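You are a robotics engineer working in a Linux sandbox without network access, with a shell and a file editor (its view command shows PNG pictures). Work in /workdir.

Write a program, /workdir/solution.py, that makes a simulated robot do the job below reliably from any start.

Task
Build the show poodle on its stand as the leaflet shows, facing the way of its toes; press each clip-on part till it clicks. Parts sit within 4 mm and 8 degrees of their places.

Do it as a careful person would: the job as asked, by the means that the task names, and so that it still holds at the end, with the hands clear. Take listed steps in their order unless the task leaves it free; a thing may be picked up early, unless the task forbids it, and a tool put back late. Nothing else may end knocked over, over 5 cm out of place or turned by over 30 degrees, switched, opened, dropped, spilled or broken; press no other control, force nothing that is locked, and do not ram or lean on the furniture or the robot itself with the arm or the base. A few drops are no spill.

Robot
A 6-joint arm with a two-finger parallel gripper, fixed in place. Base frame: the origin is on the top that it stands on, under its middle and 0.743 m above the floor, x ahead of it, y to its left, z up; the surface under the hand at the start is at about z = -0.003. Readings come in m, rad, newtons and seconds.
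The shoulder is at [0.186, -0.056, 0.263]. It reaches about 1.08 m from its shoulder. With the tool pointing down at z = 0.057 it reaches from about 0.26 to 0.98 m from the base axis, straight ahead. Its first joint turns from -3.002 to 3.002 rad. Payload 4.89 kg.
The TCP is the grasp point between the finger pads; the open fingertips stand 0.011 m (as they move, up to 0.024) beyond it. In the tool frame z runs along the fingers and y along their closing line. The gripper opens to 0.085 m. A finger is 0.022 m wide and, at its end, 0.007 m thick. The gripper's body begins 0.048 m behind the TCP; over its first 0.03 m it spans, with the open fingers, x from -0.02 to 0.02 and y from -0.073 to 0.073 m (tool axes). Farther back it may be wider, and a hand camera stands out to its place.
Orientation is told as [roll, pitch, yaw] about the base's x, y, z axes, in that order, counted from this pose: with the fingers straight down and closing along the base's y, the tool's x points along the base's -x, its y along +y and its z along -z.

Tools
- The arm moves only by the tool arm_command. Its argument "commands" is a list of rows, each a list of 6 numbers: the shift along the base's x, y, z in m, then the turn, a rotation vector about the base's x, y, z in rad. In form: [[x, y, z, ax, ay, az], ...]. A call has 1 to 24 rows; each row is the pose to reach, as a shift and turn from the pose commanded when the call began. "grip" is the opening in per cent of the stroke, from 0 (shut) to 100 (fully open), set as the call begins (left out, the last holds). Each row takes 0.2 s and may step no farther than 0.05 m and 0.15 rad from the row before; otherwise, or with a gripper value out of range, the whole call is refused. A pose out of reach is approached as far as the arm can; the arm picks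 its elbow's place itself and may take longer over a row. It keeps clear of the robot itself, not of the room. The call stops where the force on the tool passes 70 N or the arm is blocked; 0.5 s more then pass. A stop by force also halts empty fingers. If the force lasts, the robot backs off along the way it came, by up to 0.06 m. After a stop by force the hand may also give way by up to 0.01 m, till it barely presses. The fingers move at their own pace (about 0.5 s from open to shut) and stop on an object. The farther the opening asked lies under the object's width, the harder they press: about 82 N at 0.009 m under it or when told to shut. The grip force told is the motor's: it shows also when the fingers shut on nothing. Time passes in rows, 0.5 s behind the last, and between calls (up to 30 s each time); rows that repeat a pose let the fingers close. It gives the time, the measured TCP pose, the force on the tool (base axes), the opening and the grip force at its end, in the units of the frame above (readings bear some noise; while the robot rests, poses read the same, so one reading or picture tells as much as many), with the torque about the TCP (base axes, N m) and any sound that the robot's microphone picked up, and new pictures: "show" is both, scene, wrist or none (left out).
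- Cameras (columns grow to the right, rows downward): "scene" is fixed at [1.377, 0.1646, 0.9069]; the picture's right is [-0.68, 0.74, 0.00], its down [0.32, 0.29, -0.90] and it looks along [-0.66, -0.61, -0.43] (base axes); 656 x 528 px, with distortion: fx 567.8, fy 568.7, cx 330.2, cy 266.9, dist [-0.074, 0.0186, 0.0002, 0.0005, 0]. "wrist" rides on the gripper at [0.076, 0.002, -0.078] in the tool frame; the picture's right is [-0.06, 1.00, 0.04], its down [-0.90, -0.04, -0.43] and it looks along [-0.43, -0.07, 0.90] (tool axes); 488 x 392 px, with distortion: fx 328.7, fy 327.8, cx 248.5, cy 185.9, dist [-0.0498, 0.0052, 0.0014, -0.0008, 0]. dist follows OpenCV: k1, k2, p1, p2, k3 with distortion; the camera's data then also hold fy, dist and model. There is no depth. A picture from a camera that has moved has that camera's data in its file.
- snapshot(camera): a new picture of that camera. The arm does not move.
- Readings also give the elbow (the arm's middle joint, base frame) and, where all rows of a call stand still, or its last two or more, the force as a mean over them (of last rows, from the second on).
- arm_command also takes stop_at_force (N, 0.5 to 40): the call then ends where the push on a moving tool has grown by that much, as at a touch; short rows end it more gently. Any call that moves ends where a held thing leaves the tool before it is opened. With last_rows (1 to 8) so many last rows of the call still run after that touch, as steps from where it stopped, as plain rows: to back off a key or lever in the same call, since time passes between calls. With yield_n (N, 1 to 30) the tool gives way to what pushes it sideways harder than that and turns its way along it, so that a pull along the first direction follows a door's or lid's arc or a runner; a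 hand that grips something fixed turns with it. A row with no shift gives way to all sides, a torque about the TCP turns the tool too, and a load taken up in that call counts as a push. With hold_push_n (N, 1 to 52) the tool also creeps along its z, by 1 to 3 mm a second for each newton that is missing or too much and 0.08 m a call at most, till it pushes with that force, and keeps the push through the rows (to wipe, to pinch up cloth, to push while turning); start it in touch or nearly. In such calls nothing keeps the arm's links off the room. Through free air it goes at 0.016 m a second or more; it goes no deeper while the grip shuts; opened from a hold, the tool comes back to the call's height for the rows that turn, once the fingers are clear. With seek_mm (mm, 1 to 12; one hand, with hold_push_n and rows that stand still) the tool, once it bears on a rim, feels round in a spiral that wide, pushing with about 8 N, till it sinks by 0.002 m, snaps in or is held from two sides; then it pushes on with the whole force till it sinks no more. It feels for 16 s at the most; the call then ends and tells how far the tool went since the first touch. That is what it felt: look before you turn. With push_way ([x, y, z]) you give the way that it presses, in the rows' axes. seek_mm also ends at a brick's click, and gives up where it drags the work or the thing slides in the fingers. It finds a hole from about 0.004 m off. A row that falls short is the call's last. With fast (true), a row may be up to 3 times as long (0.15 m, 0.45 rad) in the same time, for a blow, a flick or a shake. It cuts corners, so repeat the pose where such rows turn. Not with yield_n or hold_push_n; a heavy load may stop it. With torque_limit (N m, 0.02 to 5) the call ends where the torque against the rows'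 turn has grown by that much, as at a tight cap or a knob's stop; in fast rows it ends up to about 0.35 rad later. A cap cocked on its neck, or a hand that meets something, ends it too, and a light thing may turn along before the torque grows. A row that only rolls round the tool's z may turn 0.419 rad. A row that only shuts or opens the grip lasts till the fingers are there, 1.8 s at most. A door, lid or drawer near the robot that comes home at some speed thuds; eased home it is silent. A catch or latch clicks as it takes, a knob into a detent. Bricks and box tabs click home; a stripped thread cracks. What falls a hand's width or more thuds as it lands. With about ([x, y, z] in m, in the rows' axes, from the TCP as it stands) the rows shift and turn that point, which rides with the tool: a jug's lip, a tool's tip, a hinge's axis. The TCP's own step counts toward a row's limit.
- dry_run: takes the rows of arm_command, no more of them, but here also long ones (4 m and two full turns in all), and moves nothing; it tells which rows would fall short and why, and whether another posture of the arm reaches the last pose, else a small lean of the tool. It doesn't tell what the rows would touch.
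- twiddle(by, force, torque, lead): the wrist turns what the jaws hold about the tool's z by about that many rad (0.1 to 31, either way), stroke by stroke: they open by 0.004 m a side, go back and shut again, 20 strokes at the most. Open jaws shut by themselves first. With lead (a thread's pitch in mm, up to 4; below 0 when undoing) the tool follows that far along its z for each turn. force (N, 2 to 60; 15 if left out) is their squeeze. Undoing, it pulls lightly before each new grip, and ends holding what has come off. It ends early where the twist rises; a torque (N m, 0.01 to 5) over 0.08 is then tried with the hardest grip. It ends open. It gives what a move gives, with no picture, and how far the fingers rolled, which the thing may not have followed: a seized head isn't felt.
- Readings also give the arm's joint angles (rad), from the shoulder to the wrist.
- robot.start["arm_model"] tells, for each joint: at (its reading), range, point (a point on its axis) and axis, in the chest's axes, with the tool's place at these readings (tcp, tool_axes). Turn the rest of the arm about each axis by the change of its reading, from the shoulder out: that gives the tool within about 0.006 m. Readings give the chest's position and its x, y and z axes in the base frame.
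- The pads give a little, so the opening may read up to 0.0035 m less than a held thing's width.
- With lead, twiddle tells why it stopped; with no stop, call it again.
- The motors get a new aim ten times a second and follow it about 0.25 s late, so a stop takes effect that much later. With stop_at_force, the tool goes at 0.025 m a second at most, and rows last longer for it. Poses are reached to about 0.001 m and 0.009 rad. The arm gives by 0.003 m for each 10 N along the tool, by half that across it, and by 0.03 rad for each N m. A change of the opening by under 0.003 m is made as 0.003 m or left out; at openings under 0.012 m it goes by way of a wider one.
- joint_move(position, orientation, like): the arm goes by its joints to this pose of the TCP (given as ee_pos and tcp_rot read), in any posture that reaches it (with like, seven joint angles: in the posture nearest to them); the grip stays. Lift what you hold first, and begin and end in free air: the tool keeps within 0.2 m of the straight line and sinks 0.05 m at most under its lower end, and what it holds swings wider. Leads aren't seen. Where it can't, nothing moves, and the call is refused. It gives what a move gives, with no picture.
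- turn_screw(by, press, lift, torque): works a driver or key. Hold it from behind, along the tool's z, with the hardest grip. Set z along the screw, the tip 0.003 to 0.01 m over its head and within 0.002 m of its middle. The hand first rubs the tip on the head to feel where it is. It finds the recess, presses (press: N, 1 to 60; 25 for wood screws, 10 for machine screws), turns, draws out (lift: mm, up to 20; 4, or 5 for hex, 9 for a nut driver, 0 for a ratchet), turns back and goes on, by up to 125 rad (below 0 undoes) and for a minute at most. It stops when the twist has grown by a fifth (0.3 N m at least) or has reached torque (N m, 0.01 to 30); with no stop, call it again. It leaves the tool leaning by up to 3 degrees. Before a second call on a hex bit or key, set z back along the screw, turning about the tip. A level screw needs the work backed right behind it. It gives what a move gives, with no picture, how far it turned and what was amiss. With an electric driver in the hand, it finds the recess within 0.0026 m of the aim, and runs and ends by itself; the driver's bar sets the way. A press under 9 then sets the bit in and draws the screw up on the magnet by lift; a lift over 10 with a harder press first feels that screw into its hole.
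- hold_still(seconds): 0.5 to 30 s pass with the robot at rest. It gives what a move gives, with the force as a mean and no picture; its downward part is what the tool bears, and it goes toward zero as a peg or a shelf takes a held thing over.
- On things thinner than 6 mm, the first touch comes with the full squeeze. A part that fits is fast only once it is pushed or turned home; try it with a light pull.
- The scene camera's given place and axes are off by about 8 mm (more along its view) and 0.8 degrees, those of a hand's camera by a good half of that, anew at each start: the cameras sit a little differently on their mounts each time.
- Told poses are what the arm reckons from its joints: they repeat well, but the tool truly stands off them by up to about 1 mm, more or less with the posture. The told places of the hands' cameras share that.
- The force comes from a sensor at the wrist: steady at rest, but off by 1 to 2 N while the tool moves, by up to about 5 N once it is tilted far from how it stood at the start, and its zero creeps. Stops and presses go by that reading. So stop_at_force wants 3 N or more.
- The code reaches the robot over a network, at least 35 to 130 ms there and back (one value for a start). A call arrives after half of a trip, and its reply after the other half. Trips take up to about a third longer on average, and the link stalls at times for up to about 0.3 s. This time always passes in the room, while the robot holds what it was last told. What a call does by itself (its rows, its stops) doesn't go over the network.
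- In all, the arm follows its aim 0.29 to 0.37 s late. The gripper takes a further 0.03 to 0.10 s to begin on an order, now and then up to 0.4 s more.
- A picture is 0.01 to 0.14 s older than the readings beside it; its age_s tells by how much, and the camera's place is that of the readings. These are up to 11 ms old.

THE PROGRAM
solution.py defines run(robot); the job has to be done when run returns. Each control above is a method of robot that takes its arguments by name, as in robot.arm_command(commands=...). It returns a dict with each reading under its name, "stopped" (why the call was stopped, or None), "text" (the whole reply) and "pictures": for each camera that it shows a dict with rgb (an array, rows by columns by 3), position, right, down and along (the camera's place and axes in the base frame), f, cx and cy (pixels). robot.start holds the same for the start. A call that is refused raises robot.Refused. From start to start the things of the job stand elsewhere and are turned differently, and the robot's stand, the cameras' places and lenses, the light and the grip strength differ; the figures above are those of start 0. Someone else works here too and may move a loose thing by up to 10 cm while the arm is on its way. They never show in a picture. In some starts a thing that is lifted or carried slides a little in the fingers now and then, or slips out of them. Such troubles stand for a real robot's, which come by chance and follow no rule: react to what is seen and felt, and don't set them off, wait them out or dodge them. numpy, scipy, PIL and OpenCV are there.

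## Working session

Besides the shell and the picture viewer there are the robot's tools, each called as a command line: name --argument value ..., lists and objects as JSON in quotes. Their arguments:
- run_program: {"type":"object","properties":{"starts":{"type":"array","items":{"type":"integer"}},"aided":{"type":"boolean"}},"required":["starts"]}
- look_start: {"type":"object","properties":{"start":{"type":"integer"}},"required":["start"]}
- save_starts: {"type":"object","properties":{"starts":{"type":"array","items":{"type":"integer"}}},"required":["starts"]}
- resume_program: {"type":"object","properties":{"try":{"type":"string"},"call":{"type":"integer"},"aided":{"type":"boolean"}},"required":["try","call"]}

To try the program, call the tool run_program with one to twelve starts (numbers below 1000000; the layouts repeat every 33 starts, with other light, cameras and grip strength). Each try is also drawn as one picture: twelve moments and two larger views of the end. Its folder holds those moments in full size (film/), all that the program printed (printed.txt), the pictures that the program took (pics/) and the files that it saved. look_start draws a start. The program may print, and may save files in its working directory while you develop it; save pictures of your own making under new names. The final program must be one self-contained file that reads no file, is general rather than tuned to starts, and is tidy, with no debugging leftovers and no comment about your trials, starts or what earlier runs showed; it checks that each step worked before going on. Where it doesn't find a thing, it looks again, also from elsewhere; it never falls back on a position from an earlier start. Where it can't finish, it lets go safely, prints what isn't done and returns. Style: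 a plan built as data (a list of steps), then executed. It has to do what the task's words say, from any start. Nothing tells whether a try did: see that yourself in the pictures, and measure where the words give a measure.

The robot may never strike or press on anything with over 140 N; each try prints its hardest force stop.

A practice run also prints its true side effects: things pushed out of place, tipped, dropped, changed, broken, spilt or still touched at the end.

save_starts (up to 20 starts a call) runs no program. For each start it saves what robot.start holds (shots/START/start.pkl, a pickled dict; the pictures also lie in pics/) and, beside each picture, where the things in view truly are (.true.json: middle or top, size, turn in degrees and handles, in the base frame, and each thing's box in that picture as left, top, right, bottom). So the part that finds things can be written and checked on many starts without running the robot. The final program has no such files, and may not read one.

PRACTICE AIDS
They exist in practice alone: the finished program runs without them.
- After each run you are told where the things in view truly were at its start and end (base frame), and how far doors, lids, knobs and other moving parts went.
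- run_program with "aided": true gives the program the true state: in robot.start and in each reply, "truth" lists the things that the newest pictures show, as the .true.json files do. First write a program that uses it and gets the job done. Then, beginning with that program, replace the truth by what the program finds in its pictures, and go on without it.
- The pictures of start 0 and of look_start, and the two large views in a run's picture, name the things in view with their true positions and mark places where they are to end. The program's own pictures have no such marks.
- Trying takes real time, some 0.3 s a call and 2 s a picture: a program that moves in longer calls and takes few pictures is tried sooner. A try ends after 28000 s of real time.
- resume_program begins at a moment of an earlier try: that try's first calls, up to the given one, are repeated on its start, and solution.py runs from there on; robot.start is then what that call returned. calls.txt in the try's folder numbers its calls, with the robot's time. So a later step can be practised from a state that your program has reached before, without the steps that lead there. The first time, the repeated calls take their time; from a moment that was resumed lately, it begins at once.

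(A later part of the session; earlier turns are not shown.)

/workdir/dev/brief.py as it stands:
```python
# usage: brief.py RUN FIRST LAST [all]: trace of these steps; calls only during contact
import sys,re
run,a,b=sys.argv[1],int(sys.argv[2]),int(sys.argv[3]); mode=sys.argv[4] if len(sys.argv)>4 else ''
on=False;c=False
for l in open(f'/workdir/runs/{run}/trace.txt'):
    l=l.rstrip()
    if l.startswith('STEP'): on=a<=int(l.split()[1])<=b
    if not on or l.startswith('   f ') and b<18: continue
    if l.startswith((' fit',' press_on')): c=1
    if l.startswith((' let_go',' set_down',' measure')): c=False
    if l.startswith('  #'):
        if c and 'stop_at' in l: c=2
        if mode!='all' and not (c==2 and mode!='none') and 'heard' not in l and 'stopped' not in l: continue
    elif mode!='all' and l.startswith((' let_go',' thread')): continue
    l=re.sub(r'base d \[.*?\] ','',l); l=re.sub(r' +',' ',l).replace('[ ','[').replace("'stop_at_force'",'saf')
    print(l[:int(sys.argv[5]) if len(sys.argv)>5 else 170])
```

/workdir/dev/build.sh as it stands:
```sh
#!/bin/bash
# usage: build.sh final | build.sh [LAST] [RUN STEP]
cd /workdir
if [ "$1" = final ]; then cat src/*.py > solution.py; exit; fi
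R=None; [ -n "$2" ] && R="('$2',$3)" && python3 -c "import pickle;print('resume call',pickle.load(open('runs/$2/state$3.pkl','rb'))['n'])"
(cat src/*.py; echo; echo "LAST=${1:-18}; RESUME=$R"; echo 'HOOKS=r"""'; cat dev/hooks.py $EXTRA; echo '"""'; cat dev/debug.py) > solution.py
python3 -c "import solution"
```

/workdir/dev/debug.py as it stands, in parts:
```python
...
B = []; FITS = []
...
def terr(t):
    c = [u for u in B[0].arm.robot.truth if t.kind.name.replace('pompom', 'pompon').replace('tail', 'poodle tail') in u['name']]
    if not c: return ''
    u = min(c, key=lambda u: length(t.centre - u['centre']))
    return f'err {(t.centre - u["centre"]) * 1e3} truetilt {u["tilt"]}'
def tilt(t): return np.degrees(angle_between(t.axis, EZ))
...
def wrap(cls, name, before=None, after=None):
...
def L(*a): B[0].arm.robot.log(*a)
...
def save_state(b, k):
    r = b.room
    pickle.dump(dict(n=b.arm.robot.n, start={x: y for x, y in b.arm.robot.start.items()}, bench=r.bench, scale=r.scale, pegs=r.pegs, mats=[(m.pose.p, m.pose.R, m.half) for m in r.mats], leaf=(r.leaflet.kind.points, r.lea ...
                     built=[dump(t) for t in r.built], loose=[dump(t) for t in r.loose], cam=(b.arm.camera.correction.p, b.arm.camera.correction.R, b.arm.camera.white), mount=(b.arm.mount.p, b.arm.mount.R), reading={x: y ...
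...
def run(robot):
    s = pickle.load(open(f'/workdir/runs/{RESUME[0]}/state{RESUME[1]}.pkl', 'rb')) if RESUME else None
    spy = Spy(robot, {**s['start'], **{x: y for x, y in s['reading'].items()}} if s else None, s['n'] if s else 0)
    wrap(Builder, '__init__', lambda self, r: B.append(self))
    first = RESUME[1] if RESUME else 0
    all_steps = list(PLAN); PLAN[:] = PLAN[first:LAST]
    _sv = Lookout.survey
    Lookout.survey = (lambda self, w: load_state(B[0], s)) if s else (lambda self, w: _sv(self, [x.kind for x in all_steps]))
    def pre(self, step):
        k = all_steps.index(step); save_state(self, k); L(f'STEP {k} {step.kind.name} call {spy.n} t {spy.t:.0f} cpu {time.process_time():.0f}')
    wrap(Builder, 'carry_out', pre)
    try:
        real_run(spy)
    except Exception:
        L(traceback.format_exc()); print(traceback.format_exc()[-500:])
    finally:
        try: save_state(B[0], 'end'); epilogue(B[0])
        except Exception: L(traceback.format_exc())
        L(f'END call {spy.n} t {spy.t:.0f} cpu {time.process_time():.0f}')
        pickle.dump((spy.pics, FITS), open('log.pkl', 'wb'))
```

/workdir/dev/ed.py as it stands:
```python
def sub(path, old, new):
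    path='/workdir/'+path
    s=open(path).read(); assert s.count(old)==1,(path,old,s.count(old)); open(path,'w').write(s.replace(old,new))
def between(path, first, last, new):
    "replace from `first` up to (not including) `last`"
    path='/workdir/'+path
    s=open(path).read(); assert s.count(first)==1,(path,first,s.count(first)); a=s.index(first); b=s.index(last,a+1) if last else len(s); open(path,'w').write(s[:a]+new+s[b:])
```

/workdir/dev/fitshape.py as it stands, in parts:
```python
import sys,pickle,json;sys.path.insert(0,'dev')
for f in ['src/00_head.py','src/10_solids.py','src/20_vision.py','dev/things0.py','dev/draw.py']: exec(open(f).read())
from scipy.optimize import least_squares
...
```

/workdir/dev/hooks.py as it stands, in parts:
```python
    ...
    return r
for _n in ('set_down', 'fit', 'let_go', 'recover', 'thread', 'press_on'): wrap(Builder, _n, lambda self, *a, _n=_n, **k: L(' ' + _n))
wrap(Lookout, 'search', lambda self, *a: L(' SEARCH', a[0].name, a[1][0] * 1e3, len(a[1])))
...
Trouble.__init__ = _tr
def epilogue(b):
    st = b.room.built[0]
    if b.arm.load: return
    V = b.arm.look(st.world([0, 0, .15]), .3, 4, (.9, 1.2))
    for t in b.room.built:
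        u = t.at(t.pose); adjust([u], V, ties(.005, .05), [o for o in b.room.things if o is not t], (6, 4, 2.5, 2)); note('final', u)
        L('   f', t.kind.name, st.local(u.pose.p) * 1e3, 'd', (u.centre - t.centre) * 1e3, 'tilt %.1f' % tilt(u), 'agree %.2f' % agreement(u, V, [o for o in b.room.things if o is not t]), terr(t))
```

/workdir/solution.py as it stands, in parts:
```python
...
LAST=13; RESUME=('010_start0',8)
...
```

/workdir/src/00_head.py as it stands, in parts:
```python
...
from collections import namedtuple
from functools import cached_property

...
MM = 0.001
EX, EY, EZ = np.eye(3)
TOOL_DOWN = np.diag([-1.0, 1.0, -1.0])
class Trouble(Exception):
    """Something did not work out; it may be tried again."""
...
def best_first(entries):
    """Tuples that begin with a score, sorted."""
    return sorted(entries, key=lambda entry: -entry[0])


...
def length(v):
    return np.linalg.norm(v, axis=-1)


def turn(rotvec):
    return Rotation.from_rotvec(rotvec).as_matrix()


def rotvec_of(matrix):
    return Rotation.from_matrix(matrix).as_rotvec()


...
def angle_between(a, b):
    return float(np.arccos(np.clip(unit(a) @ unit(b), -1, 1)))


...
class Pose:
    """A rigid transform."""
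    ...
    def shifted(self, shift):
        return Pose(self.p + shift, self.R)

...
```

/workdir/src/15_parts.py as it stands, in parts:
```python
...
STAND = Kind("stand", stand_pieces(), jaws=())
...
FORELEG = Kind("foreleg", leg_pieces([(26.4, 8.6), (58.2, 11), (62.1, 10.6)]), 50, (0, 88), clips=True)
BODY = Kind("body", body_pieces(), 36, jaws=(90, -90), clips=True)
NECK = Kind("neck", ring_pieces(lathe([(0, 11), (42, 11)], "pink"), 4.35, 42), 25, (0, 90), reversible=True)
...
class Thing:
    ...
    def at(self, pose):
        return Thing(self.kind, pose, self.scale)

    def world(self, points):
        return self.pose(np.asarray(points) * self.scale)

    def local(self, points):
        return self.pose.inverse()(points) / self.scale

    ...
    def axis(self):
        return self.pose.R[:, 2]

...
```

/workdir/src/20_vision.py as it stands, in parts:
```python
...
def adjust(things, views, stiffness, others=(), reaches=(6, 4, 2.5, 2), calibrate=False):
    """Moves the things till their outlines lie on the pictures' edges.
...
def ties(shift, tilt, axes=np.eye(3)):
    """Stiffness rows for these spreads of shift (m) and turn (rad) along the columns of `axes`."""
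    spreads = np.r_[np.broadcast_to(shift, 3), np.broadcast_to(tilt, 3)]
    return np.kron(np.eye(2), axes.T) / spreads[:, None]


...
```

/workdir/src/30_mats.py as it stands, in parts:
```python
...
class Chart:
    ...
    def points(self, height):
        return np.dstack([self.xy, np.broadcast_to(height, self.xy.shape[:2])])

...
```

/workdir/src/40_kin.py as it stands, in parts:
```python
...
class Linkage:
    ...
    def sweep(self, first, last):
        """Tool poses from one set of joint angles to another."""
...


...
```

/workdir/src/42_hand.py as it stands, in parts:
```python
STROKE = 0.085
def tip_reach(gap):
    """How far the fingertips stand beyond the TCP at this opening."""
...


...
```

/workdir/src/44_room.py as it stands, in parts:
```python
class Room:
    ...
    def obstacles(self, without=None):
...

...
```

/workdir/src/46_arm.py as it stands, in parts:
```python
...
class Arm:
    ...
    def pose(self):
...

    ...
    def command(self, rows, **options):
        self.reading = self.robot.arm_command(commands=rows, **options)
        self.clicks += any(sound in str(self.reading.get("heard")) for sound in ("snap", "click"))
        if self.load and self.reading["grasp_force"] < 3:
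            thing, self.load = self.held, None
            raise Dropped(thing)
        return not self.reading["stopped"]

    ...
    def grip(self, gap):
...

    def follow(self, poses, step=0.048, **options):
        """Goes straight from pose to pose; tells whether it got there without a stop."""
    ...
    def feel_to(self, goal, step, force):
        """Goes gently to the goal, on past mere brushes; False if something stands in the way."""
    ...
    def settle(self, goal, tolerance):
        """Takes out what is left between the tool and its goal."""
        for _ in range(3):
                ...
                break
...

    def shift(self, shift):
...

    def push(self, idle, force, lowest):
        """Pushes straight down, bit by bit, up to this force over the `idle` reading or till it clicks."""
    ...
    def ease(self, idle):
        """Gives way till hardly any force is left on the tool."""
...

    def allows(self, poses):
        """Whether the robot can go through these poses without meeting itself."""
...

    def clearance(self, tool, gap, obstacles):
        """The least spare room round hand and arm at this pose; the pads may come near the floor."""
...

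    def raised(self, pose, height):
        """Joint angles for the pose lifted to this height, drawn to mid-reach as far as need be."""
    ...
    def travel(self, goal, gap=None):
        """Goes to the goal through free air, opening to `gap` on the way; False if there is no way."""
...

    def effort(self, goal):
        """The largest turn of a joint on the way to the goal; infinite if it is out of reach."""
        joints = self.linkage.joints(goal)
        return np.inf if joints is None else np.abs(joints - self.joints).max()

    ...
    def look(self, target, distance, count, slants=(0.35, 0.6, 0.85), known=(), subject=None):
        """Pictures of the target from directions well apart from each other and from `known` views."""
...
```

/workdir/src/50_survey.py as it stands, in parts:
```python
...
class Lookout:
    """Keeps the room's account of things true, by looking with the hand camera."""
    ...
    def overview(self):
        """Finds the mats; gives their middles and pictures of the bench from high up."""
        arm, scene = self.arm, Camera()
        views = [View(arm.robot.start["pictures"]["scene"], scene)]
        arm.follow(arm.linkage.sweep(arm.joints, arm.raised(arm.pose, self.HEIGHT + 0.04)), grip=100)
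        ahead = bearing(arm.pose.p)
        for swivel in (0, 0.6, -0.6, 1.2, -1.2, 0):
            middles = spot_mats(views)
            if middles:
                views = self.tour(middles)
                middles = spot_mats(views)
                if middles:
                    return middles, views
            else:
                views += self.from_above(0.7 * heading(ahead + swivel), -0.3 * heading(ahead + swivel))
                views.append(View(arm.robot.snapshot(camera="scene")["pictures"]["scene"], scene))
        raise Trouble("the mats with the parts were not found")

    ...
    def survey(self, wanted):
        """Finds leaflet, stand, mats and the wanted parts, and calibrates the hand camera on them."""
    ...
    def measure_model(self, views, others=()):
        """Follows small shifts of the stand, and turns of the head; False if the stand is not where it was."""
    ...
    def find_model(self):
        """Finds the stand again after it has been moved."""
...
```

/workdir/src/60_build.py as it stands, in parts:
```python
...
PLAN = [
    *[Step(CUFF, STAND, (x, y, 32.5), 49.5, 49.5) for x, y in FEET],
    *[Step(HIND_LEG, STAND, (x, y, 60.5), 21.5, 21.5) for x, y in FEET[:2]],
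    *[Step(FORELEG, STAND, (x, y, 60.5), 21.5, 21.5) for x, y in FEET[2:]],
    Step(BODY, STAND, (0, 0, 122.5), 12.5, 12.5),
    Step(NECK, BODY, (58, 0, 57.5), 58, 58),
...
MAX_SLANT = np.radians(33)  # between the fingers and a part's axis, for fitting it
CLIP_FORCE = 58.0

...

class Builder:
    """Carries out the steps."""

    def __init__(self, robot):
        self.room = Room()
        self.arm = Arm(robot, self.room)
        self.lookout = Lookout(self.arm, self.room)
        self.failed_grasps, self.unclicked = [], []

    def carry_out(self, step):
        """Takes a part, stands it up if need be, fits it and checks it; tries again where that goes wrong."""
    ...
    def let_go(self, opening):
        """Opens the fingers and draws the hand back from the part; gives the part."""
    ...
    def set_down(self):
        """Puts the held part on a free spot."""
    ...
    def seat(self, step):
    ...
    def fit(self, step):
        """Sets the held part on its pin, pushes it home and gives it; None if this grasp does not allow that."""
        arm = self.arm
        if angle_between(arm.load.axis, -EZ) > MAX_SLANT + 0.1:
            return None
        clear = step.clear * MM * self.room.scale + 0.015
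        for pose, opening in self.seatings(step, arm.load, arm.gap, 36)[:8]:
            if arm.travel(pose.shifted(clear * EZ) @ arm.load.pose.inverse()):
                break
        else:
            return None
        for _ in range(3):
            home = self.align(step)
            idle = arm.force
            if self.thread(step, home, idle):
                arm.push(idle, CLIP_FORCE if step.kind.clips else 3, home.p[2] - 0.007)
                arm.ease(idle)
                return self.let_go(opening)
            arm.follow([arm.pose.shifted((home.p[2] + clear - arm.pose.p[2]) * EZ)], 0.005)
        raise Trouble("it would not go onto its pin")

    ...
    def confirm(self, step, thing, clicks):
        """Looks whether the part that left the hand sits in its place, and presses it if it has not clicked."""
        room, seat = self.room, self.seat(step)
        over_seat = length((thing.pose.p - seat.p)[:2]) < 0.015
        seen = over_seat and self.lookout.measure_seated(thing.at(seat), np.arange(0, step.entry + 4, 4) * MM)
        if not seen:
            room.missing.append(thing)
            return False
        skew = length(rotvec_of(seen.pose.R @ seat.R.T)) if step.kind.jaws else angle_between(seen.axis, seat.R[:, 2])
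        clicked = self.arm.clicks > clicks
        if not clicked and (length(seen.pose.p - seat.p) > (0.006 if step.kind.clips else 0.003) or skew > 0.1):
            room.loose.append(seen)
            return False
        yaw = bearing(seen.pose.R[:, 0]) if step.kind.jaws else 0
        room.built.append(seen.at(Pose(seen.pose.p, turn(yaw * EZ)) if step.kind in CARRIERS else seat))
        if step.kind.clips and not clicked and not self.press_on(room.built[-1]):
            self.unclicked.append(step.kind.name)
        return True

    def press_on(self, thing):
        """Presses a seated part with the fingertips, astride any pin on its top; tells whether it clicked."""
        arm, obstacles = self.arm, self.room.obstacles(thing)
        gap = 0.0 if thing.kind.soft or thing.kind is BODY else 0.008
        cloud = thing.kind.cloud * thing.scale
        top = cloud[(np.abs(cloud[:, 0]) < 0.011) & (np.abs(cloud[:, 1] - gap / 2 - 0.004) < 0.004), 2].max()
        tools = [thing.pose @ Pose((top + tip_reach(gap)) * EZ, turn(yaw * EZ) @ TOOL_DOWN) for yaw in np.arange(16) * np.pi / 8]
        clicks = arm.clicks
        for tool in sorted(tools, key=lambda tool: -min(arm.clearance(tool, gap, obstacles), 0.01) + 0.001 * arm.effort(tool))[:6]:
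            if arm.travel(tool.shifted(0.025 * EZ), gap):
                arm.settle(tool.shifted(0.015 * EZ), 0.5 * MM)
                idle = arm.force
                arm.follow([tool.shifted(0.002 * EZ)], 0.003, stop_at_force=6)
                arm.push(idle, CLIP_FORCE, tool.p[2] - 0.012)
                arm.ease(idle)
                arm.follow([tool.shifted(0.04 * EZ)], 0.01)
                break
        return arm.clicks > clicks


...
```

```bash
cd /workdir && python3 dev/brief.py 017_start0 8 12 | grep -v "load d\|model d\|home" | sed 's/ t[0-9]* / /' | cut -c1-130 | head -190
```

```text
STEP 8 body call 554 0 cpu 1
 measure body [347.6 -786.3 55.9] moved [-0.4 -0. 0.1] tilt 4 err [-0.4 -0.3 0.9] truetilt 4 like 0.92 views 2
 grasp w47.9 o63.9 m7.9 tilt4 slant0 0
 gap 48.0/70 True
 fit
 #580 8 [-0.1 0.5 -9.3] {saf: 6} -> [264.2 -501.5 165.7] F [0.6, -3.9, -0.1] gap 48.0/69
 #581 2 [0.2 -0.6 0.2] -> [264.2 -501.8 165.6] F [-0.2, -1.8, -0.3] gap 48.0/70
 #582 3 [0. 0. -4.] {saf: 12} -> [264.7 -501.8 161.6] F [0.0, -1.3, -0.3] gap 48.0/70
 #583 2 [0.1 -0.2 -2.7] -> [264.7 -501.9 160.2] F [-0.5, 0.8, 3.3] gap 48.0/70
 #584 2 [0. 0.1 -2.7] -> [264.7 -502. 159.7] F [0.0, 2.9, 8.0] gap 48.0/70
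 #585 2 [0.1 0.4 -2.7] -> [265. -501.9 159.4] F [-0.5, 1.1, 13.7] gap 48.0/69
 #586 2 [0. 0.2 -2.7] -> [265.1 -501.9 159.3] F [0.2, 2.1, 18.2] gap 48.0/70
 #587 2 [0.1 0.3 -2.7] -> [265.2 -502. 159.3] F [-0.6, 4.8, 26.0] gap 48.0/69
 #588 2 [-0. 0.7 -2.7] -> [265.2 -501.9 159.2] F [-0.4, 2.3, 32.4] gap 48.0/70
 #589 2 [0. 0.3 -2.7] -> [265.2 -501.9 159.2] F [-1.3, 4.6, 37.3] gap 48.0/70
 #590 2 [-0.1 0.7 -2.7] -> [265.2 -501.9 159.2] F [-1.9, 7.3, 44.7] gap 48.0/70
 #591 2 [-0.2 1.1 -2.7] -> [265.2 -501.9 159.1] F [-2.4, 4.9, 50.9] gap 48.0/71
 #592 2 [-0.3 0.7 -2.5] -> [265.2 -501.8 159. ] F [-0.6, 3.7, 55.6] gap 48.0/70
 #593 2 [-0. 0.6 -1.1] -> [265.2 -501.8 159. ] F [-0.8, 4.6, 57.7] gap 48.0/71
 #594 4 [-0. 0.7 22.2] -> [264.8 -500.5 158.9] F [1.9, -12.9, 3.7] gap 48.0/70
 #595 2 [0.4 -1.9 1.6] -> [264.8 -500.7 159.2] F [-0.2, -6.5, 2.9] gap 48.0/70
 #596 2 [0. -1. 1.3] -> [264.8 -500.8 159.4] F [-0.3, -7.7, 0.0] gap 48.0/69
 #597 2 [0. -1.2 0.2] -> [264.9 -501.1 159.8] F [-0.6, -4.0, 1.5] gap 48.0/69
 fit PULL
 #598 2 [0. 0. 0.2] {saf: 10} -> [264.8 -501.1 159.8] F [-0.2, -4.1, 1.3] gap 48.0/69
 #599 2 [0. 0. 1.] -> [264.8 -501.1 159.9] F [-0.2, -5.5, -1.1] gap 48.0/69
 #600 2 [0. 0. 1.] -> [264.8 -501.2 160.4] F [-0.4, -5.5, -2.0] gap 48.0/69
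 #601 2 [0. 0. 1.] -> [264.8 -501.1 161.2] F [-0.3, -5.1, -1.9] gap 48.0/69
 #602 2 [0. 0. 1.] -> [264.6 -501.1 162.6] F [-0.3, -5.2, -2.5] gap 48.0/70
 #603 2 [0. 0. 1.] -> [264.6 -501.1 163.4] F [-0.2, -5.4, -2.4] gap 48.0/69
 #604 3 [0.2 0. -3.6] -> [264.7 -501.1 160.9] F [-0.8, -3.4, 0.5] gap 48.0/69
 #605 2 [0. 0. -2.7] -> [264.8 -500.9 159.4] F [-0.3, -3.3, 2.3] gap 48.0/70
 #606 2 [0.1 0. -2.7] -> [264.8 -500.8 159.3] F [0.2, -1.1, 8.4] gap 48.0/70
 #607 2 [0.1 0.3 -2.7] -> [265. -500.8 159.2] F [0.4, 0.8, 15.9] gap 48.0/70
 #608 2 [0.2 0.6 -2.7] -> [265.2 -500.7 159.1] F [-2.1, 0.7, 20.5] gap 48.0/70
 #609 2 [-0.2 0.6 -2.7] -> [265.2 -500.7 159.1] F [-0.5, 0.1, 27.6] gap 48.0/70
 #610 2 [0. 0.5 -1.1] -> [265.1 -500.7 159.1] F [-0.7, 1.7, 30.4] gap 48.0/70
 #611 3 [0. 0.8 11.6] -> [265.1 -500.5 159.2] F [-0.1, -11.2, 1.9] gap 48.0/69
 #612 2 [0.1 -1.2 0.7] -> [265. -500.6 159.3] F [-0.1, -8.8, 0.1] gap 48.0/70
 #613 2 [0.1 -0.8 0. ] -> [265.1 -500.7 159.3] F [-1.8, -6.0, 0.9] gap 48.0/69
 #614 2 [-0.1 -0.4 0.3] -> [264.9 -500.7 159.4] F [-0.8, -3.8, 1.1] gap 48.0/69
 seated body d [0.7 -0. -0.5] rot [0.1 -0.5 -0.2] err [0.1 0.2 -0.3] truetilt 0
 press_on
 #628 6 [0.5 -0. -13.3] {saf: 6} -> [265. -500.7 191.3] F [-0.4, -0.5, -0.3] gap 0.0/66
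 #629 2 [0. 0. -2.7] -> [265.3 -500.8 188.2] F [-0.6, -0.1, -0.2] gap 0.0/66
 #630 2 [-0. 0.1 -2.7] -> [265.3 -500.9 186.7] F [-0.6, 0.3, 3.0] gap 0.0/72
 #631 2 [-0. 0.1 -2.7] -> [265.3 -500.9 186.7] F [-1.0, 1.7, 8.0] gap 0.0/72
 #632 2 [-0.1 0.3 -2.7] -> [265.3 -500.9 186.6] F [-1.2, 4.0, 15.6] gap 0.0/72
 #633 2 [-0.1 0.7 -2.7] -> [265.3 -500.8 186.6] F [-1.3, 2.0, 21.8] gap 0.0/72
 #634 2 [-0.1 0.4 -2.7] -> [265.3 -500.8 186.6] F [-1.7, 3.1, 26.6] gap 0.0/72
 #635 2 [-0.2 0.6 -2.7] -> [265.2 -500.7 186.6] F [-0.2, 2.7, 33.0] gap 0.0/71
 #636 2 [0. 0.5 -2.7] -> [265.3 -500.7 186.5] F [-1.8, 2.7, 40.3] gap 0.0/72
 #637 2 [-0.2 0.5 -2.7] -> [265.3 -500.6 186.5] F [-0.2, 1.3, 44.3] gap 0.0/72
 #638 2 [0. 0.3 -2.7] -> [265.3 -500.6 186.5] F [-0.3, 2.9, 51.5] gap 0.0/72
 #639 2 [0. 0.5 -2.6] -> [265.3 -500.6 186.5] F [-0.8, 5.0, 58.7] gap 0.0/72
 #640 4 [-0.1 0.8 22.2] -> [264.7 -497.4 186.5] F [0.1, -2.7, 6.4] gap 0.0/72
 #641 2 [0.1 -0.3 2.3] -> [264.8 -496.1 186.5] F [0.3, -0.4, 0.1] gap 0.0/65
 #642 6 [0.4 -4.9 43. ] -> [264.9 -501. 228.6] F [-0.6, -0.6, -0.5] gap 0.0/66
STEP 9 neck call 642 1017 cpu 7
 #644 18 [132.3 172.4 -134.1] {'grip': 100.0} -> [397.8 -329. 94.9] F [-0.2, -0.9, -0.3] gap 84.8/0
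 #645 pic look
 #647 18 [2.2 28.8 -3.8] {'grip': 100.0} -> [399.8 -300. 90.8] F [0.5, -0.4, -0.4] gap 84.8/0
 #648 pic look
 measure neck [394.9 -321.8 24.1] moved [0. 0.3 -0. ] tilt 0 err [-0.1 -0.8 0.1] truetilt 0 like 0.97 views 2
 grasp w20.5 o36.5 m7.9 tilt0 slant0 0
 gap 18.7/75 True
 fit
 #667 8 [0.1 -0. -9.1] {saf: 6} -> [289.3 -548.5 252.4] F [0.0, 0.1, 0.2] gap 18.7/76
 #668 17 [0. 0. -45.6] {saf: 12} -> [289.3 -549. 207. ] F [-0.7, -0.6, 0.2] gap 18.7/75
 #669 2 [-0.1 -0. -2.7] -> [289.3 -548.8 204.7] F [-0.4, -0.2, 0.3] gap 18.7/76
 #670 2 [-0. 0. -2.7] -> [289.3 -548.8 203.2] F [-0.2, 0.3, 3.9] gap 18.7/75
 #671 2 [-0. 0.1 -2.7] -> [289.4 -548.9 203.2] F [-0.8, 0.9, 9.3] gap 18.7/75
 #672 2 [-0.1 0.2 -2.7] -> [289.2 -548.8 203.2] F [0.3, 0.9, 15.7] gap 18.7/76
 #673 2 [0.1 0.2 -2.7] -> [289.3 -548.8 203.2] F [-0.7, 0.6, 22.2] gap 18.7/76
 #674 2 [-0.1 0.1 -2.7] -> [289.3 -549. 203.2] F [0.3, 3.0, 26.8] gap 18.7/76
 #675 2 [0.1 0.5 -2.7] -> [289.4 -549. 203.2] F [-1.0, 3.5, 33.3] gap 18.7/75
 #676 2 [-0.1 0.6 -2.7] -> [289.3 -548.9 203.2] F [-0.3, 2.7, 39.9] gap 18.7/75
 #677 2 [-0. 0.5 -2.7] -> [289.4 -548.9 203.1] F [-1.4, 1.4, 44.1] gap 18.7/76
 #678 2 [-0.2 0.3 -2.7] -> [289.5 -548.8 203.1] F [-0.1, 0.5, 50.2] gap 18.7/76
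 #679 2 [0. 0.1 -2.7] -> [289.5 -548.9 203. ] F [-0.3, 2.1, 56.7] gap 18.7/76
 #680 2 [-0. 0.4 -1.1] -> [289.4 -549.1 202.8] F [-0.4, 1.9, 58.3] gap 18.7/76
 #681 4 [-0. 0.3 22.2] -> [288.9 -547.8 202.9] F [0.7, -5.8, 7.7] gap 18.7/76
 #682 2 [0.1 -0.8 3. ] -> [288.9 -547.8 202.9] F [0.1, -3.7, 3.9] gap 18.7/76
 #683 2 [0. -0.5 1.5] -> [288.9 -547.3 203.4] F [-0.2, -3.8, 0.5] gap 18.7/76
 #684 2 [-0. -0.5 0.2] -> [288.8 -547.4 203.3] F [-0.4, -1.8, 0.0] gap 18.7/75
 fit PULL
 #685 2 [0. 0. 0.2] {saf: 10} -> [288.8 -547.4 203.3] F [-0.2, -1.5, -0.1] gap 18.7/76
 #686 2 [0. 0. 1.] -> [289. -547.4 204.3] F [-0.6, -1.2, 0.0] gap 18.7/76
 #687 2 [0. 0. 1.] -> [288.8 -547.4 205.4] F [-0.3, -0.7, 0.0] gap 18.7/76
 #688 2 [0. 0. 1.] -> [288.9 -547.4 206. ] F [-0.6, -0.9, -0.4] gap 18.7/76
 #689 2 [0. 0. 1.] -> [288.8 -547.6 207. ] F [-0.5, -1.1, -0.3] gap 18.7/76
 #690 2 [0. 0. 1.] -> [289. -547.6 207.9] F [-0.7, -0.8, -0.6] gap 18.7/75
 #691 4 [-0.2 0.2 -4.6] -> [288.7 -547.4 204.2] F [-0.2, -1.2, 0.0] gap 18.7/76
 #692 2 [0. 0. -2.7] -> [289.2 -547.6 203. ] F [-1.4, -2.0, 4.0] gap 18.7/76
 #693 2 [-0.2 -0.1 -2.7] -> [288.8 -547.7 202.9] F [0.1, -1.5, 8.4] gap 18.7/75
 #694 2 [0. -0. -2.7] -> [288.8 -547.8 202.9] F [0.6, 0.6, 15.5] gap 18.7/76
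 #695 2 [0.1 0.3 -2.7] -> [288.9 -547.8 202.9] F [-0.8, 0.6, 22.3] gap 18.7/75
 #696 2 [-0.1 0.3 -2.7] -> [288.9 -547.9 202.9] F [-1.6, 1.3, 26.7] gap 18.7/75
 #697 2 [-0.2 0.4 -1.3] -> [288.9 -547.9 202.9] F [0.2, 0.7, 30.8] gap 18.7/76
 #698 3 [0.1 0.3 11.7] -> [288.7 -547.6 203. ] F [1.0, -5.6, 3.5] gap 18.7/76
 #699 2 [0.2 -0.7 1.3] -> [288.8 -547.4 203.1] F [0.2, -4.0, 1.9] gap 18.7/76
 #700 2 [0.1 -0.4 0.7] -> [288.8 -547.5 203.1] F [-0.3, -1.3, 0.2] gap 18.7/75
 seated neck d [-0.2 1.8 -0.3] rot [0.1 -0. 1.3] err [-0.1 -0.1 -0.2] truetilt 0
 press_on
 #713 6 [-0.1 0. -12.9] {saf: 6} -> [288.9 -549.9 230.2] F [-0.7, -0.5, 0.2] gap 8.5/0
 #714 2 [-0.1 -0. -2.7] -> [289. -549.7 227.8] F [-0.4, -0.6, 1.2] gap 8.5/0
 #715 2 [-0. -0. -2.7] -> [289.1 -549.9 227.8] F [-0.7, 0.1, 7.1] gap 8.5/0
 #716 2 [-0.1 0.1 -2.7] -> [289.2 -550.1 227.8] F [-1.0, 1.5, 11.7] gap 8.5/0
 #717 2 [-0.1 0.3 -2.7] -> [289. -550. 227.7] F [0.0, 1.0, 18.3] gap 8.5/0
 #718 2 [0. 0.2 -2.7] -> [289.1 -549.9 227.7] F [-1.7, 1.1, 24.2] gap 8.5/1
 #719 2 [-0.2 0.2 -2.7] -> [289. -550.2 227.7] F [-0.8, 3.2, 29.6] gap 8.5/1
 #720 2 [-0.1 0.5 -2.7] -> [289. -550. 227.7] F [-1.2, 1.5, 35.5] gap 8.5/1
 #721 2 [-0.1 0.3 -2.7] -> [289. -550.1 227.7] F [-1.4, 2.4, 41.4] gap 8.5/0
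 #722 2 [-0.2 0.4 -2.7] -> [289. -550.2 227.6] F [-1.7, 3.4, 46.2] gap 8.5/0
 #723 2 [-0.2 0.6 -2.7] -> [288.9 -550.1 227.6] F [-0.6, 3.1, 52.5] gap 8.5/1
 #724 2 [-0.1 0.5 -2.1] -> [289. -550. 227.6] F [-2.0, 2.4, 56.5] gap 8.8/2
 #725 2 [-0.3 0.4 -1.1] -> [288.9 -549.9 227.6] F [-0.4, 0.7, 58.0] gap 8.8/3
 #726 2 [-0. 0.1 -1.1] -> [288.9 -549.9 227.6] F [-0.6, 0.8, 60.3] gap 8.8/3
 #727 4 [-0.1 0.2 22.9] -> [289.2 -548.5 227.9] F [4.0, -7.2, 11.3] gap 8.5/0
 #728 2 [0.6 -1. 4.3] -> [288.3 -547.6 228. ] F [1.1, -2.3, 3.4] gap 8.5/0
 #729 2 [0.2 -0.3 1.3] -> [288.4 -547.6 228. ] F [-0.3, -0.7, 0.0] gap 8.5/0
 #730 6 [0.7 -2.3 40.3] -> [288.9 -549.8 267.7] F [0.3, -0.3, -0.6] gap 8.5/0
STEP 10 mane ring call 730 1145 cpu 21
 #732 21 [162.5 338.5 -130.5] {'grip': 100.0} -> [451.9 -211. 137.5] F [-0.3, -0.8, 0.1] gap 85.3/0
 #733 3 [-6.7 6.2 -47.6] {'grip': 100.0} -> [444.7 -205.1 90. ] F [-0.1, -0.9, -0.6] gap 85.3/0
 #734 pic look
 #736 21 [3.2 22. -7.6] {'grip': 100.0} -> [448.4 -182.5 82.1] F [0.1, -0.9, -0.8] gap 85.3/0
 #737 7 [-3.3 11.6 2.9] {'grip': 100.0} -> [444.8 -171.7 85.2] F [0.3, -0.2, 0.0] gap 85.3/0
 #738 pic look
 measure mane ring [439.4 -196.9 15.2] moved [-0.1 0.5 0.4] tilt 0 err [0.4 0.1 0.2] truetilt 0 like 0.99 views 2
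 grasp w53.9 o63.9 m7.6 tilt0 slant0 0
 gap 45.2/10 True
 fit
 #756 8 [0.1 0.6 -9.1] {saf: 6} -> [289.9 -551.3 228.6] F [-0.5, -0.6, 0.3] gap 44.7/10 {'stopped': 'row 7:force'}
 #757 5 [-0.3 0.5 -6. ] {saf: 6} -> [289.6 -550.9 227.3] F [-0.5, -0.7, -0.3] gap 48.5/32 {'stopped': 'row 5:force'}
 #758 5 [0. 0.1 -4.7] {saf: 6} -> [289.4 -550.8 222.9] F [-0.7, -0.4, 0.1] gap 49.5/43
 #759 12 [0. 0. -31.4] {saf: 12} -> [289.5 -550.6 191.5] F [-0.7, -0.8, 0.3] gap 49.5/43
 #760 2 [-0. -0. -2.7] -> [289.5 -551. 190.9] F [-0.8, 0.0, 4.9] gap 49.5/43
 #761 2 [-0. 0.1 -2.7] -> [289.6 -551.4 190.7] F [-0.5, 0.2, 10.9] gap 49.5/42
 #762 2 [0. 0.1 -2.7] -> [289.9 -552.2 190.1] F [1.2, -1.1, 14.5] gap 49.5/43
 #763 2 [0.3 -0.1 -2.7] -> [290.4 -552.9 190.2] F [0.3, -2.2, 18.9] gap 49.5/43
 #764 2 [0.1 -0.3 -2.7] -> [290.4 -553.2 190.1] F [0.2, -0.4, 25.5] gap 49.5/43
 #765 2 [0.1 0. -2.7] -> [290.2 -553.5 189.8] F [-1.2, 1.2, 32.7] gap 49.5/43
 #766 2 [-0.1 0.3 -2.7] -> [290.3 -553.5 189.7] F [-3.2, 0.8, 37.1] gap 49.5/43
 #767 2 [-0.4 0.2 -2.7] -> [290. -553.4 189.6] F [-0.2, 2.0, 43.8] gap 49.5/43
 #768 2 [0.1 0.4 -2.7] -> [290. -553.2 189.6] F [-2.1, 1.8, 48.3] gap 49.5/44
 #769 2 [-0.2 0.3 -2.7] -> [289.9 -553.2 189.4] F [-2.1, 3.3, 55.0] gap 49.5/44
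 #770 2 [-0.2 0.6 -1.3] -> [289.8 -552.7 189.6] F [-0.5, 3.2, 56.5] gap 49.5/43
 #771 2 [0. 0.6 -1.1] -> [289.7 -552.5 189.5] F [-0.2, 3.2, 59.0] gap 49.5/44
 #772 4 [0.1 0.6 22.3] -> [289. -550.3 189.4] F [-1.6, -3.0, 11.4] gap 49.5/42
 #773 2 [-0.1 -0.4 4.2] -> [289.3 -548.8 189.6] F [-1.0, -1.6, 2.8] gap 49.5/42
 #774 2 [-0.1 -0.2 1. ] -> [289.2 -548.7 189.6] F [-0.5, -0.4, 0.5] gap 49.5/42
 seated mane ring d [-0. 1.8 -0. ] rot [-0. 0.1 0.8] err [0.5 -0.3 -0.3] truetilt 0
 press_on
 #788 8 [0.4 1.6 -19.7] {saf: 6} -> [288.9 -553.4 231.6] F [-1.3, -1.0, 3.9] gap 0.0/65 {'stopped': 'row 3:force'}
 #789 2 [1.2 0.8 -2.7] -> [289.6 -552.7 231.5] F [-3.1, -2.0, 9.1] gap 0.0/65
 #790 2 [0.9 0.7 -2.7] -> [290.3 -553.1 231.6] F [-3.6, -2.6, 12.9] gap 0.0/65
 #791 2 [0.8 0.6 -2.7] -> [290.8 -552.6 231.7] F [-4.7, -3.0, 19.4] gap 0.0/65
 #792 2 [0.7 0.5 -2.7] -> [291.1 -553.2 231.4] F [-5.6, -4.1, 25.3] gap 0.0/65
 #793 2 [0.5 0.4 -2.7] -> [291.9 -553.8 231.4] F [-6.3, -5.1, 31.6] gap 0.0/65
 #794 2 [0.4 0.2 -2.7] -> [291.8 -554.1 231.3] F [-6.4, -4.9, 35.7] gap 0.0/65
 #795 2 [0.4 0.3 -2.7] -> [292.1 -554.2 231.3] F [-8.2, -4.6, 42.0] gap 0.0/65
 #796 2 [0.1 0.3 -2.7] -> [291.9 -554.3 231.2] F [-8.3, -5.0, 48.4] gap 0.0/66
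 #797 2 [0.1 0.2 -2.7] -> [291.8 -554.3 231.1] F [-10.0, -4.6, 52.3] gap 0.0/73
 #798 2 [-0.1 0.3 -2.7] -> [291.7 -554.5 231. ] F [-10.4, -4.2, 58.4] gap 0.0/72
 #799 2 [-0.2 0.4 -2.7] -> [291.5 -555.6 230.9] F [-10.9, -5.4, 62.3] gap 0.0/71
 #800 2 [-0.3 0.2 -2.7] -> [291. -555.4 230.7] F [-12.1, -5.8, 68.4] gap 0.0/72
 #801 2 [-0.4 0.1 -2.7] -> [290.7 -555.6 231.4] F [-1.7, -0.9, 4.7] gap 0.0/65 {'stopped': 'stopped in row 2: the force on the too
 #802 2 [1.1 0.9 -2.7] -> [291.5 -555.4 231.4] F [-2.8, -1.4, 8.8] gap 0.0/65 {'stops so far': '1, the hardest at 74 N'}
 #803 2 [1. 0.8 -2.7] -> [292.5 -555.7 231.5] F [-3.7, -1.9, 15.2] gap 0.0/66 {'stops so far': '1, the hardest at 74 N'}
 #804 2 [0.8 0.7 -2.7] -> [293. -555.3 231.5] F [-4.6, -2.6, 21.2] gap 0.0/66 {'stops so far': '1, the hardest at 74 N'}
 #805 2 [0.7 0.6 -2.7] -> [292.9 -555.5 231.5] F [-5.5, -2.6, 27.4] gap 0.0/65 {'stops so far': '1, the hardest at 74 N'}
 #806 2 [0.6 0.6 -2.7] -> [294. -555.9 231.6] F [-6.0, -3.6, 31.4] gap 0.0/66 {'stops so far': '1, the hardest at 74 N'}
 #807 2 [0.5 0.4 -2.7] -> [294.1 -556.2 231.5] F [-6.5, -4.4, 37.7] gap 0.0/65 {'stops so far': '1, the hardest at 74 N'}
 #808 2 [0.4 0.3 -2.7] -> [294.3 -556.5 231.3] F [-6.9, -5.6, 43.8] gap 0.0/66 {'stops so far': '1, the hardest at 74 N'}
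 #809 2 [0.3 0.1 -2.7] -> [294.2 -556.8 231.2] F [-7.7, -5.8, 47.8] gap 0.0/66 {'stops so far': '1, the hardest at 74 N'}
 #810 2 [0.2 0.1 -2.7] -> [294.5 -557.3 231.2] F [-8.6, -7.3, 53.7] gap 0.0/65 {'stops so far': '1, the hardest at 74 N'}
 #811 2 [0.1 -0.1 -2.7] -> [294.5 -558.3 231.1] F [-8.9, -7.8, 57.7] gap 0.0/65 {'stops so far': '1, the hardest at 74 N'}
 #812 2 [0. -0.2 -2.7] -> [294.4 -559.4 230.7] F [-8.8, -8.8, 63.5] gap 0.0/65 {'stops so far': '1, the hardest at 74 N'}
 #813 2 [0.1 -0.3 -2.7] -> [294.6 -560.7 230.8] F [-9.3, -10.4, 67.2] gap 0.0/65 {'stops so far': '1, the hardest at 74 N'}
 #814 2 [-0. -0.6 8.6] -> [294.4 -559.2 231.1] F [-8.2, -7.7, 52.0] gap 0.0/66 {'stops so far': '1, the hardest at 74 N'}
 #815 2 [0.1 -0.2 2.8] -> [294.9 -559. 231.2] F [-7.3, -6.8, 45.5] gap 0.0/65 {'stops so far': '1, the hardest at 74 N'}
 #816 4 [-5.4 8.9 18.2] -> [291.8 -547.2 232.6] F [0.5, -10.0, 11.0] gap 0.0/65 {'stops so far': '1, the hardest at 74 N'}
STEP 11 collar call 816 1272 cpu 34
 #818 21 [-1.3 350.4 -39.4] {'grip': 100.0} -> [289.8 -193.2 188. ] F [-0.5, -0.5, 0.4] gap 85.3/0 {'stops so far': '1, the hardes
 #819 8 [-7.6 21.3 -117.6] {'grip': 100.0} -> [282.6 -171.8 70. ] F [-0.3, -0.6, 0.3] gap 85.3/0 {'stops so far': '1, the hardest 
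 #820 pic look
 #822 21 [6.3 -4.7 41.9] {'grip': 100.0} -> [288.2 -176.6 111.8] F [-0.6, -0.5, 0.0] gap 85.3/0 {'stops so far': '1, the hardest a
 #823 15 [4.2 -0.9 -36.4] {'grip': 100.0} -> [292.8 -177.9 77.2] F [-0.5, -0.6, -0.2] gap 85.3/0 {'stops so far': '1, the hardest 
 #824 pic look
```

```bash
cd /workdir && grep -n "STEP\|heard" runs/017_start0/trace.txt | cut -c1-150; cat > /tmp/e.py <<'EOF'
exec(open('/workdir/dev/ed.py').read())
sub('src/15_parts.py','36, jaws=(90, -90), clips=True)','36, jaws=(90, -90))')
sub('src/46_arm.py','''        self.reading = self.robot.arm_command(commands=rows, **options)
''','''        try:
            self.reading = self.robot.arm_command(commands=rows, **options)
        except self.robot.Refused as refusal:
            raise Trouble(f"a move was refused ({refusal})") from refusal
''')
sub('src/46_arm.py','''    def effort(self, goal):''','''    def rise(self, height):
        """Goes up to this height, as straight as the reach allows."""
        joints = self.raised(self.pose, height)
        return self.follow([self.pose.shifted(0.02 * EZ)] if joints is None else self.linkage.sweep(self.joints, joints))

    def effort(self, goal):''')
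p='src/60_build.py'
sub(p,'CLIP_FORCE = 58.0','CLIP_FORCE, SEAT_FORCE = 58.0, 7.0')
sub(p,'CLIP_FORCE if step.kind.clips else 3,','CLIP_FORCE if step.kind.clips else SEAT_FORCE,')
between(p,'    def press_on(self, thing):',None,'''    def come_down(self, place, yaws, gap, obstacles):
        """Lowers the open fingers round a place of the model, tips level with it; gives the idle force, or None."""
        arm = self.arm
        tools = [place @ Pose(tip_reach(0) * EZ, turn(yaw * EZ) @ TOOL_DOWN) for yaw in yaws]
        rated = [(min(arm.clearance(tool, gap, obstacles), 0.01), tool) for tool in tools]
        for _, tool in best_first((spare - MM * arm.effort(tool), tool) for spare, tool in rated if spare > -MM):
            if arm.travel(tool.shifted(0.05 * EZ), gap):
                idle = arm.force
                arm.settle(tool.shifted(0.03 * EZ), 0.5 * MM)
                if arm.feel_to(tool, 0.004, 6):
                    return idle
                arm.shift(0.04 * EZ)
        return None

    def press_on(self, thing):
        """Presses on a seated part with the fingertips, shut round any pin on its top; tells whether it clicked."""
        arm, clicks = self.arm, self.arm.clicks
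        top = Pose(thing.world((thing.pieces[0].points[:, 2].max() + 3 * MM) * EZ))
        idle = self.come_down(top, np.arange(16) * np.pi / 8, 0.016, self.room.obstacles(thing))
        if idle is not None:
            arm.grip(0)
            arm.push(idle, CLIP_FORCE, arm.pose.p[2] - 0.012)
            arm.ease(idle)
            arm.grip(0.016)
            arm.shift(0.04 * EZ)
        return arm.clicks > clicks

    def straighten_head(self):
        """Turns the head the way of the toes, by closing the fingers on its muzzle where that belongs."""
        arm, room = self.arm, self.room
        head = room.head[0]
        muzzle = Pose(head.pose.p, room.built[0].pose.R) @ Pose(np.array([46, 0, 10]) * MM * room.scale)
        width = 0.022 * room.scale
        gap = min(width + 0.016 + 2.6 * abs(head.local(muzzle.p)[1]), STROKE)
        if self.come_down(muzzle, (0, np.pi), gap, room.obstacles()) is not None:
            arm.grip(width - 0.002)
            arm.grip(width + 0.016)
            arm.shift(0.06 * EZ)

    def inspect(self):
        """Looks the finished model over and straightens its head; gives what is still amiss."""
        room = self.room
        stand = room.built[0]
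        for tries_left in (2, 1, 0):
            views = self.arm.look(stand.world(0.16 * EZ), 0.3, 4, (0.6, 0.9, 1.15), subject=stand)
            if not self.lookout.measure_model(views):
                self.lookout.find_model()
            elif tries_left and angle_between(room.head[0].pose.R[:, 0], stand.pose.R[:, 0]) > np.radians(2.5):
                self.straighten_head()
            else:
                break
        places, amiss = {STAND: stand}, [f"the {name} did not click" for name in self.unclicked]
        for step, thing in zip(PLAN, room.built[1:]):
            place = places[step.kind] = thing.at(Pose(places[step.carrier].world(np.array(step.seat) * MM), stand.pose.R))
            adjust([thing], views, ties(2 * MM, 0.02), room.built)
            if length(thing.centre - place.centre) > 4 * MM or skew(thing, place.pose) > np.radians(8):
                amiss.append(f"the {step.kind.name} is out of place")
        return amiss

    def withdraw(self):
        """Puts down what the hand holds and takes the hand clear of the bench."""
        arm = self.arm
        with suppress(Trouble):
            if arm.load:
                self.set_down()
        with suppress(Trouble):
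            if arm.load:
                arm.follow([arm.pose.shifted(-arm.pose.p[2] * EZ)], 0.005, stop_at_force=5)
                self.let_go(arm.gap + 0.02)
            arm.rise(Lookout.HEIGHT + 0.08)


def run(robot):
    builder, steps = Builder(robot), list(PLAN)
    try:
        builder.lookout.survey([step.kind for step in steps])
        while steps:
            builder.carry_out(steps[0])
            steps.pop(0)
        amiss = builder.inspect()
    except (Trouble, Lost) as trouble:
        amiss = [str(trouble), "still to be fitted: " + (", ".join(step.kind.name for step in steps) or "nothing")]
    builder.withdraw()
    print("Not done: " + "; ".join(amiss) if amiss else "The poodle is built, and every clip-on part has clicked.")
''')
sub(p,'''        skew = length(rotvec_of(seen.pose.R @ seat.R.T)) if step.kind.jaws else angle_between(seen.axis, seat.R[:, 2])
''','')
sub(p,'or skew > 0.1):','or skew(seen, seat) > 0.1):')
sub(p,'''class Builder:
''','''def skew(thing, pose):
    """The angle by which a part is off a pose; a round part may be turned any way about its axis."""
    return length(rotvec_of(thing.pose.R @ pose.R.T)) if thing.kind.jaws else angle_between(thing.axis, pose.R[:, 2])


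class Builder:
''')
sub('src/00_head.py','from functools','from contextlib import suppress\nfrom functools')
sub('src/50_survey.py','''        arm.follow(arm.linkage.sweep(arm.joints, arm.raised(arm.pose, self.HEIGHT + 0.04)), grip=100)
''','''        arm.rise(self.HEIGHT + 0.04)
''')
# debug wrapper: skip steps rather than cutting the plan
sub('dev/debug.py',"all_steps = list(PLAN); PLAN[:] = PLAN[first:LAST]","all_steps = list(PLAN)")
sub('dev/debug.py',"""    wrap(Builder, 'carry_out', pre)
""","""    wrap(Builder, 'carry_out', pre)
    _co = Builder.carry_out
    Builder.carry_out = lambda self, step: _co(self, step) if first <= PLAN.index(step) < LAST else None
    if LAST < 18: Builder.inspect = lambda self: ['cut short']
    wrap(Builder, 'inspect', lambda self: (save_state(self, 18), L(f'STEP 18 inspect call {spy.n}')), lambda self, c, r: [L('   f', t.kind.name, self.room.built[0].local(t.pose.p) * 1e3, 'tilt %.1f' % tilt(t), terr(t)) for t in self.room.built])
""")
sub('dev/debug.py',"save_state(B[0], 'end'); epilogue(B[0])","save_state(B[0], 'end')")
between('dev/hooks.py','def epilogue(b):',None,'')
sub('dev/hooks.py',"'press_on'):","'press_on', 'straighten_head'):")
EOF
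python3 /tmp/e.py; dev/build.sh 18
```

```text
2:STEP 8 body call 554 t 0 cpu 1
100:STEP 9 neck call 642 t 1017 cpu 7
198:STEP 10 mane ring call 730 t 1145 cpu 21
293:STEP 11 collar call 816 t 1272 cpu 34
376:STEP 12 head call 890 t 1381 cpu 40
416:  #922 t1432 2 [ 0.2  0.  -2.7]  -> [ 288.4 -549.1  242.2] F [-0.3, -0.4, 3.1] gap 42.5/68 {'heard': 'snap', 'stops so far': '1, the hardest at 74
```

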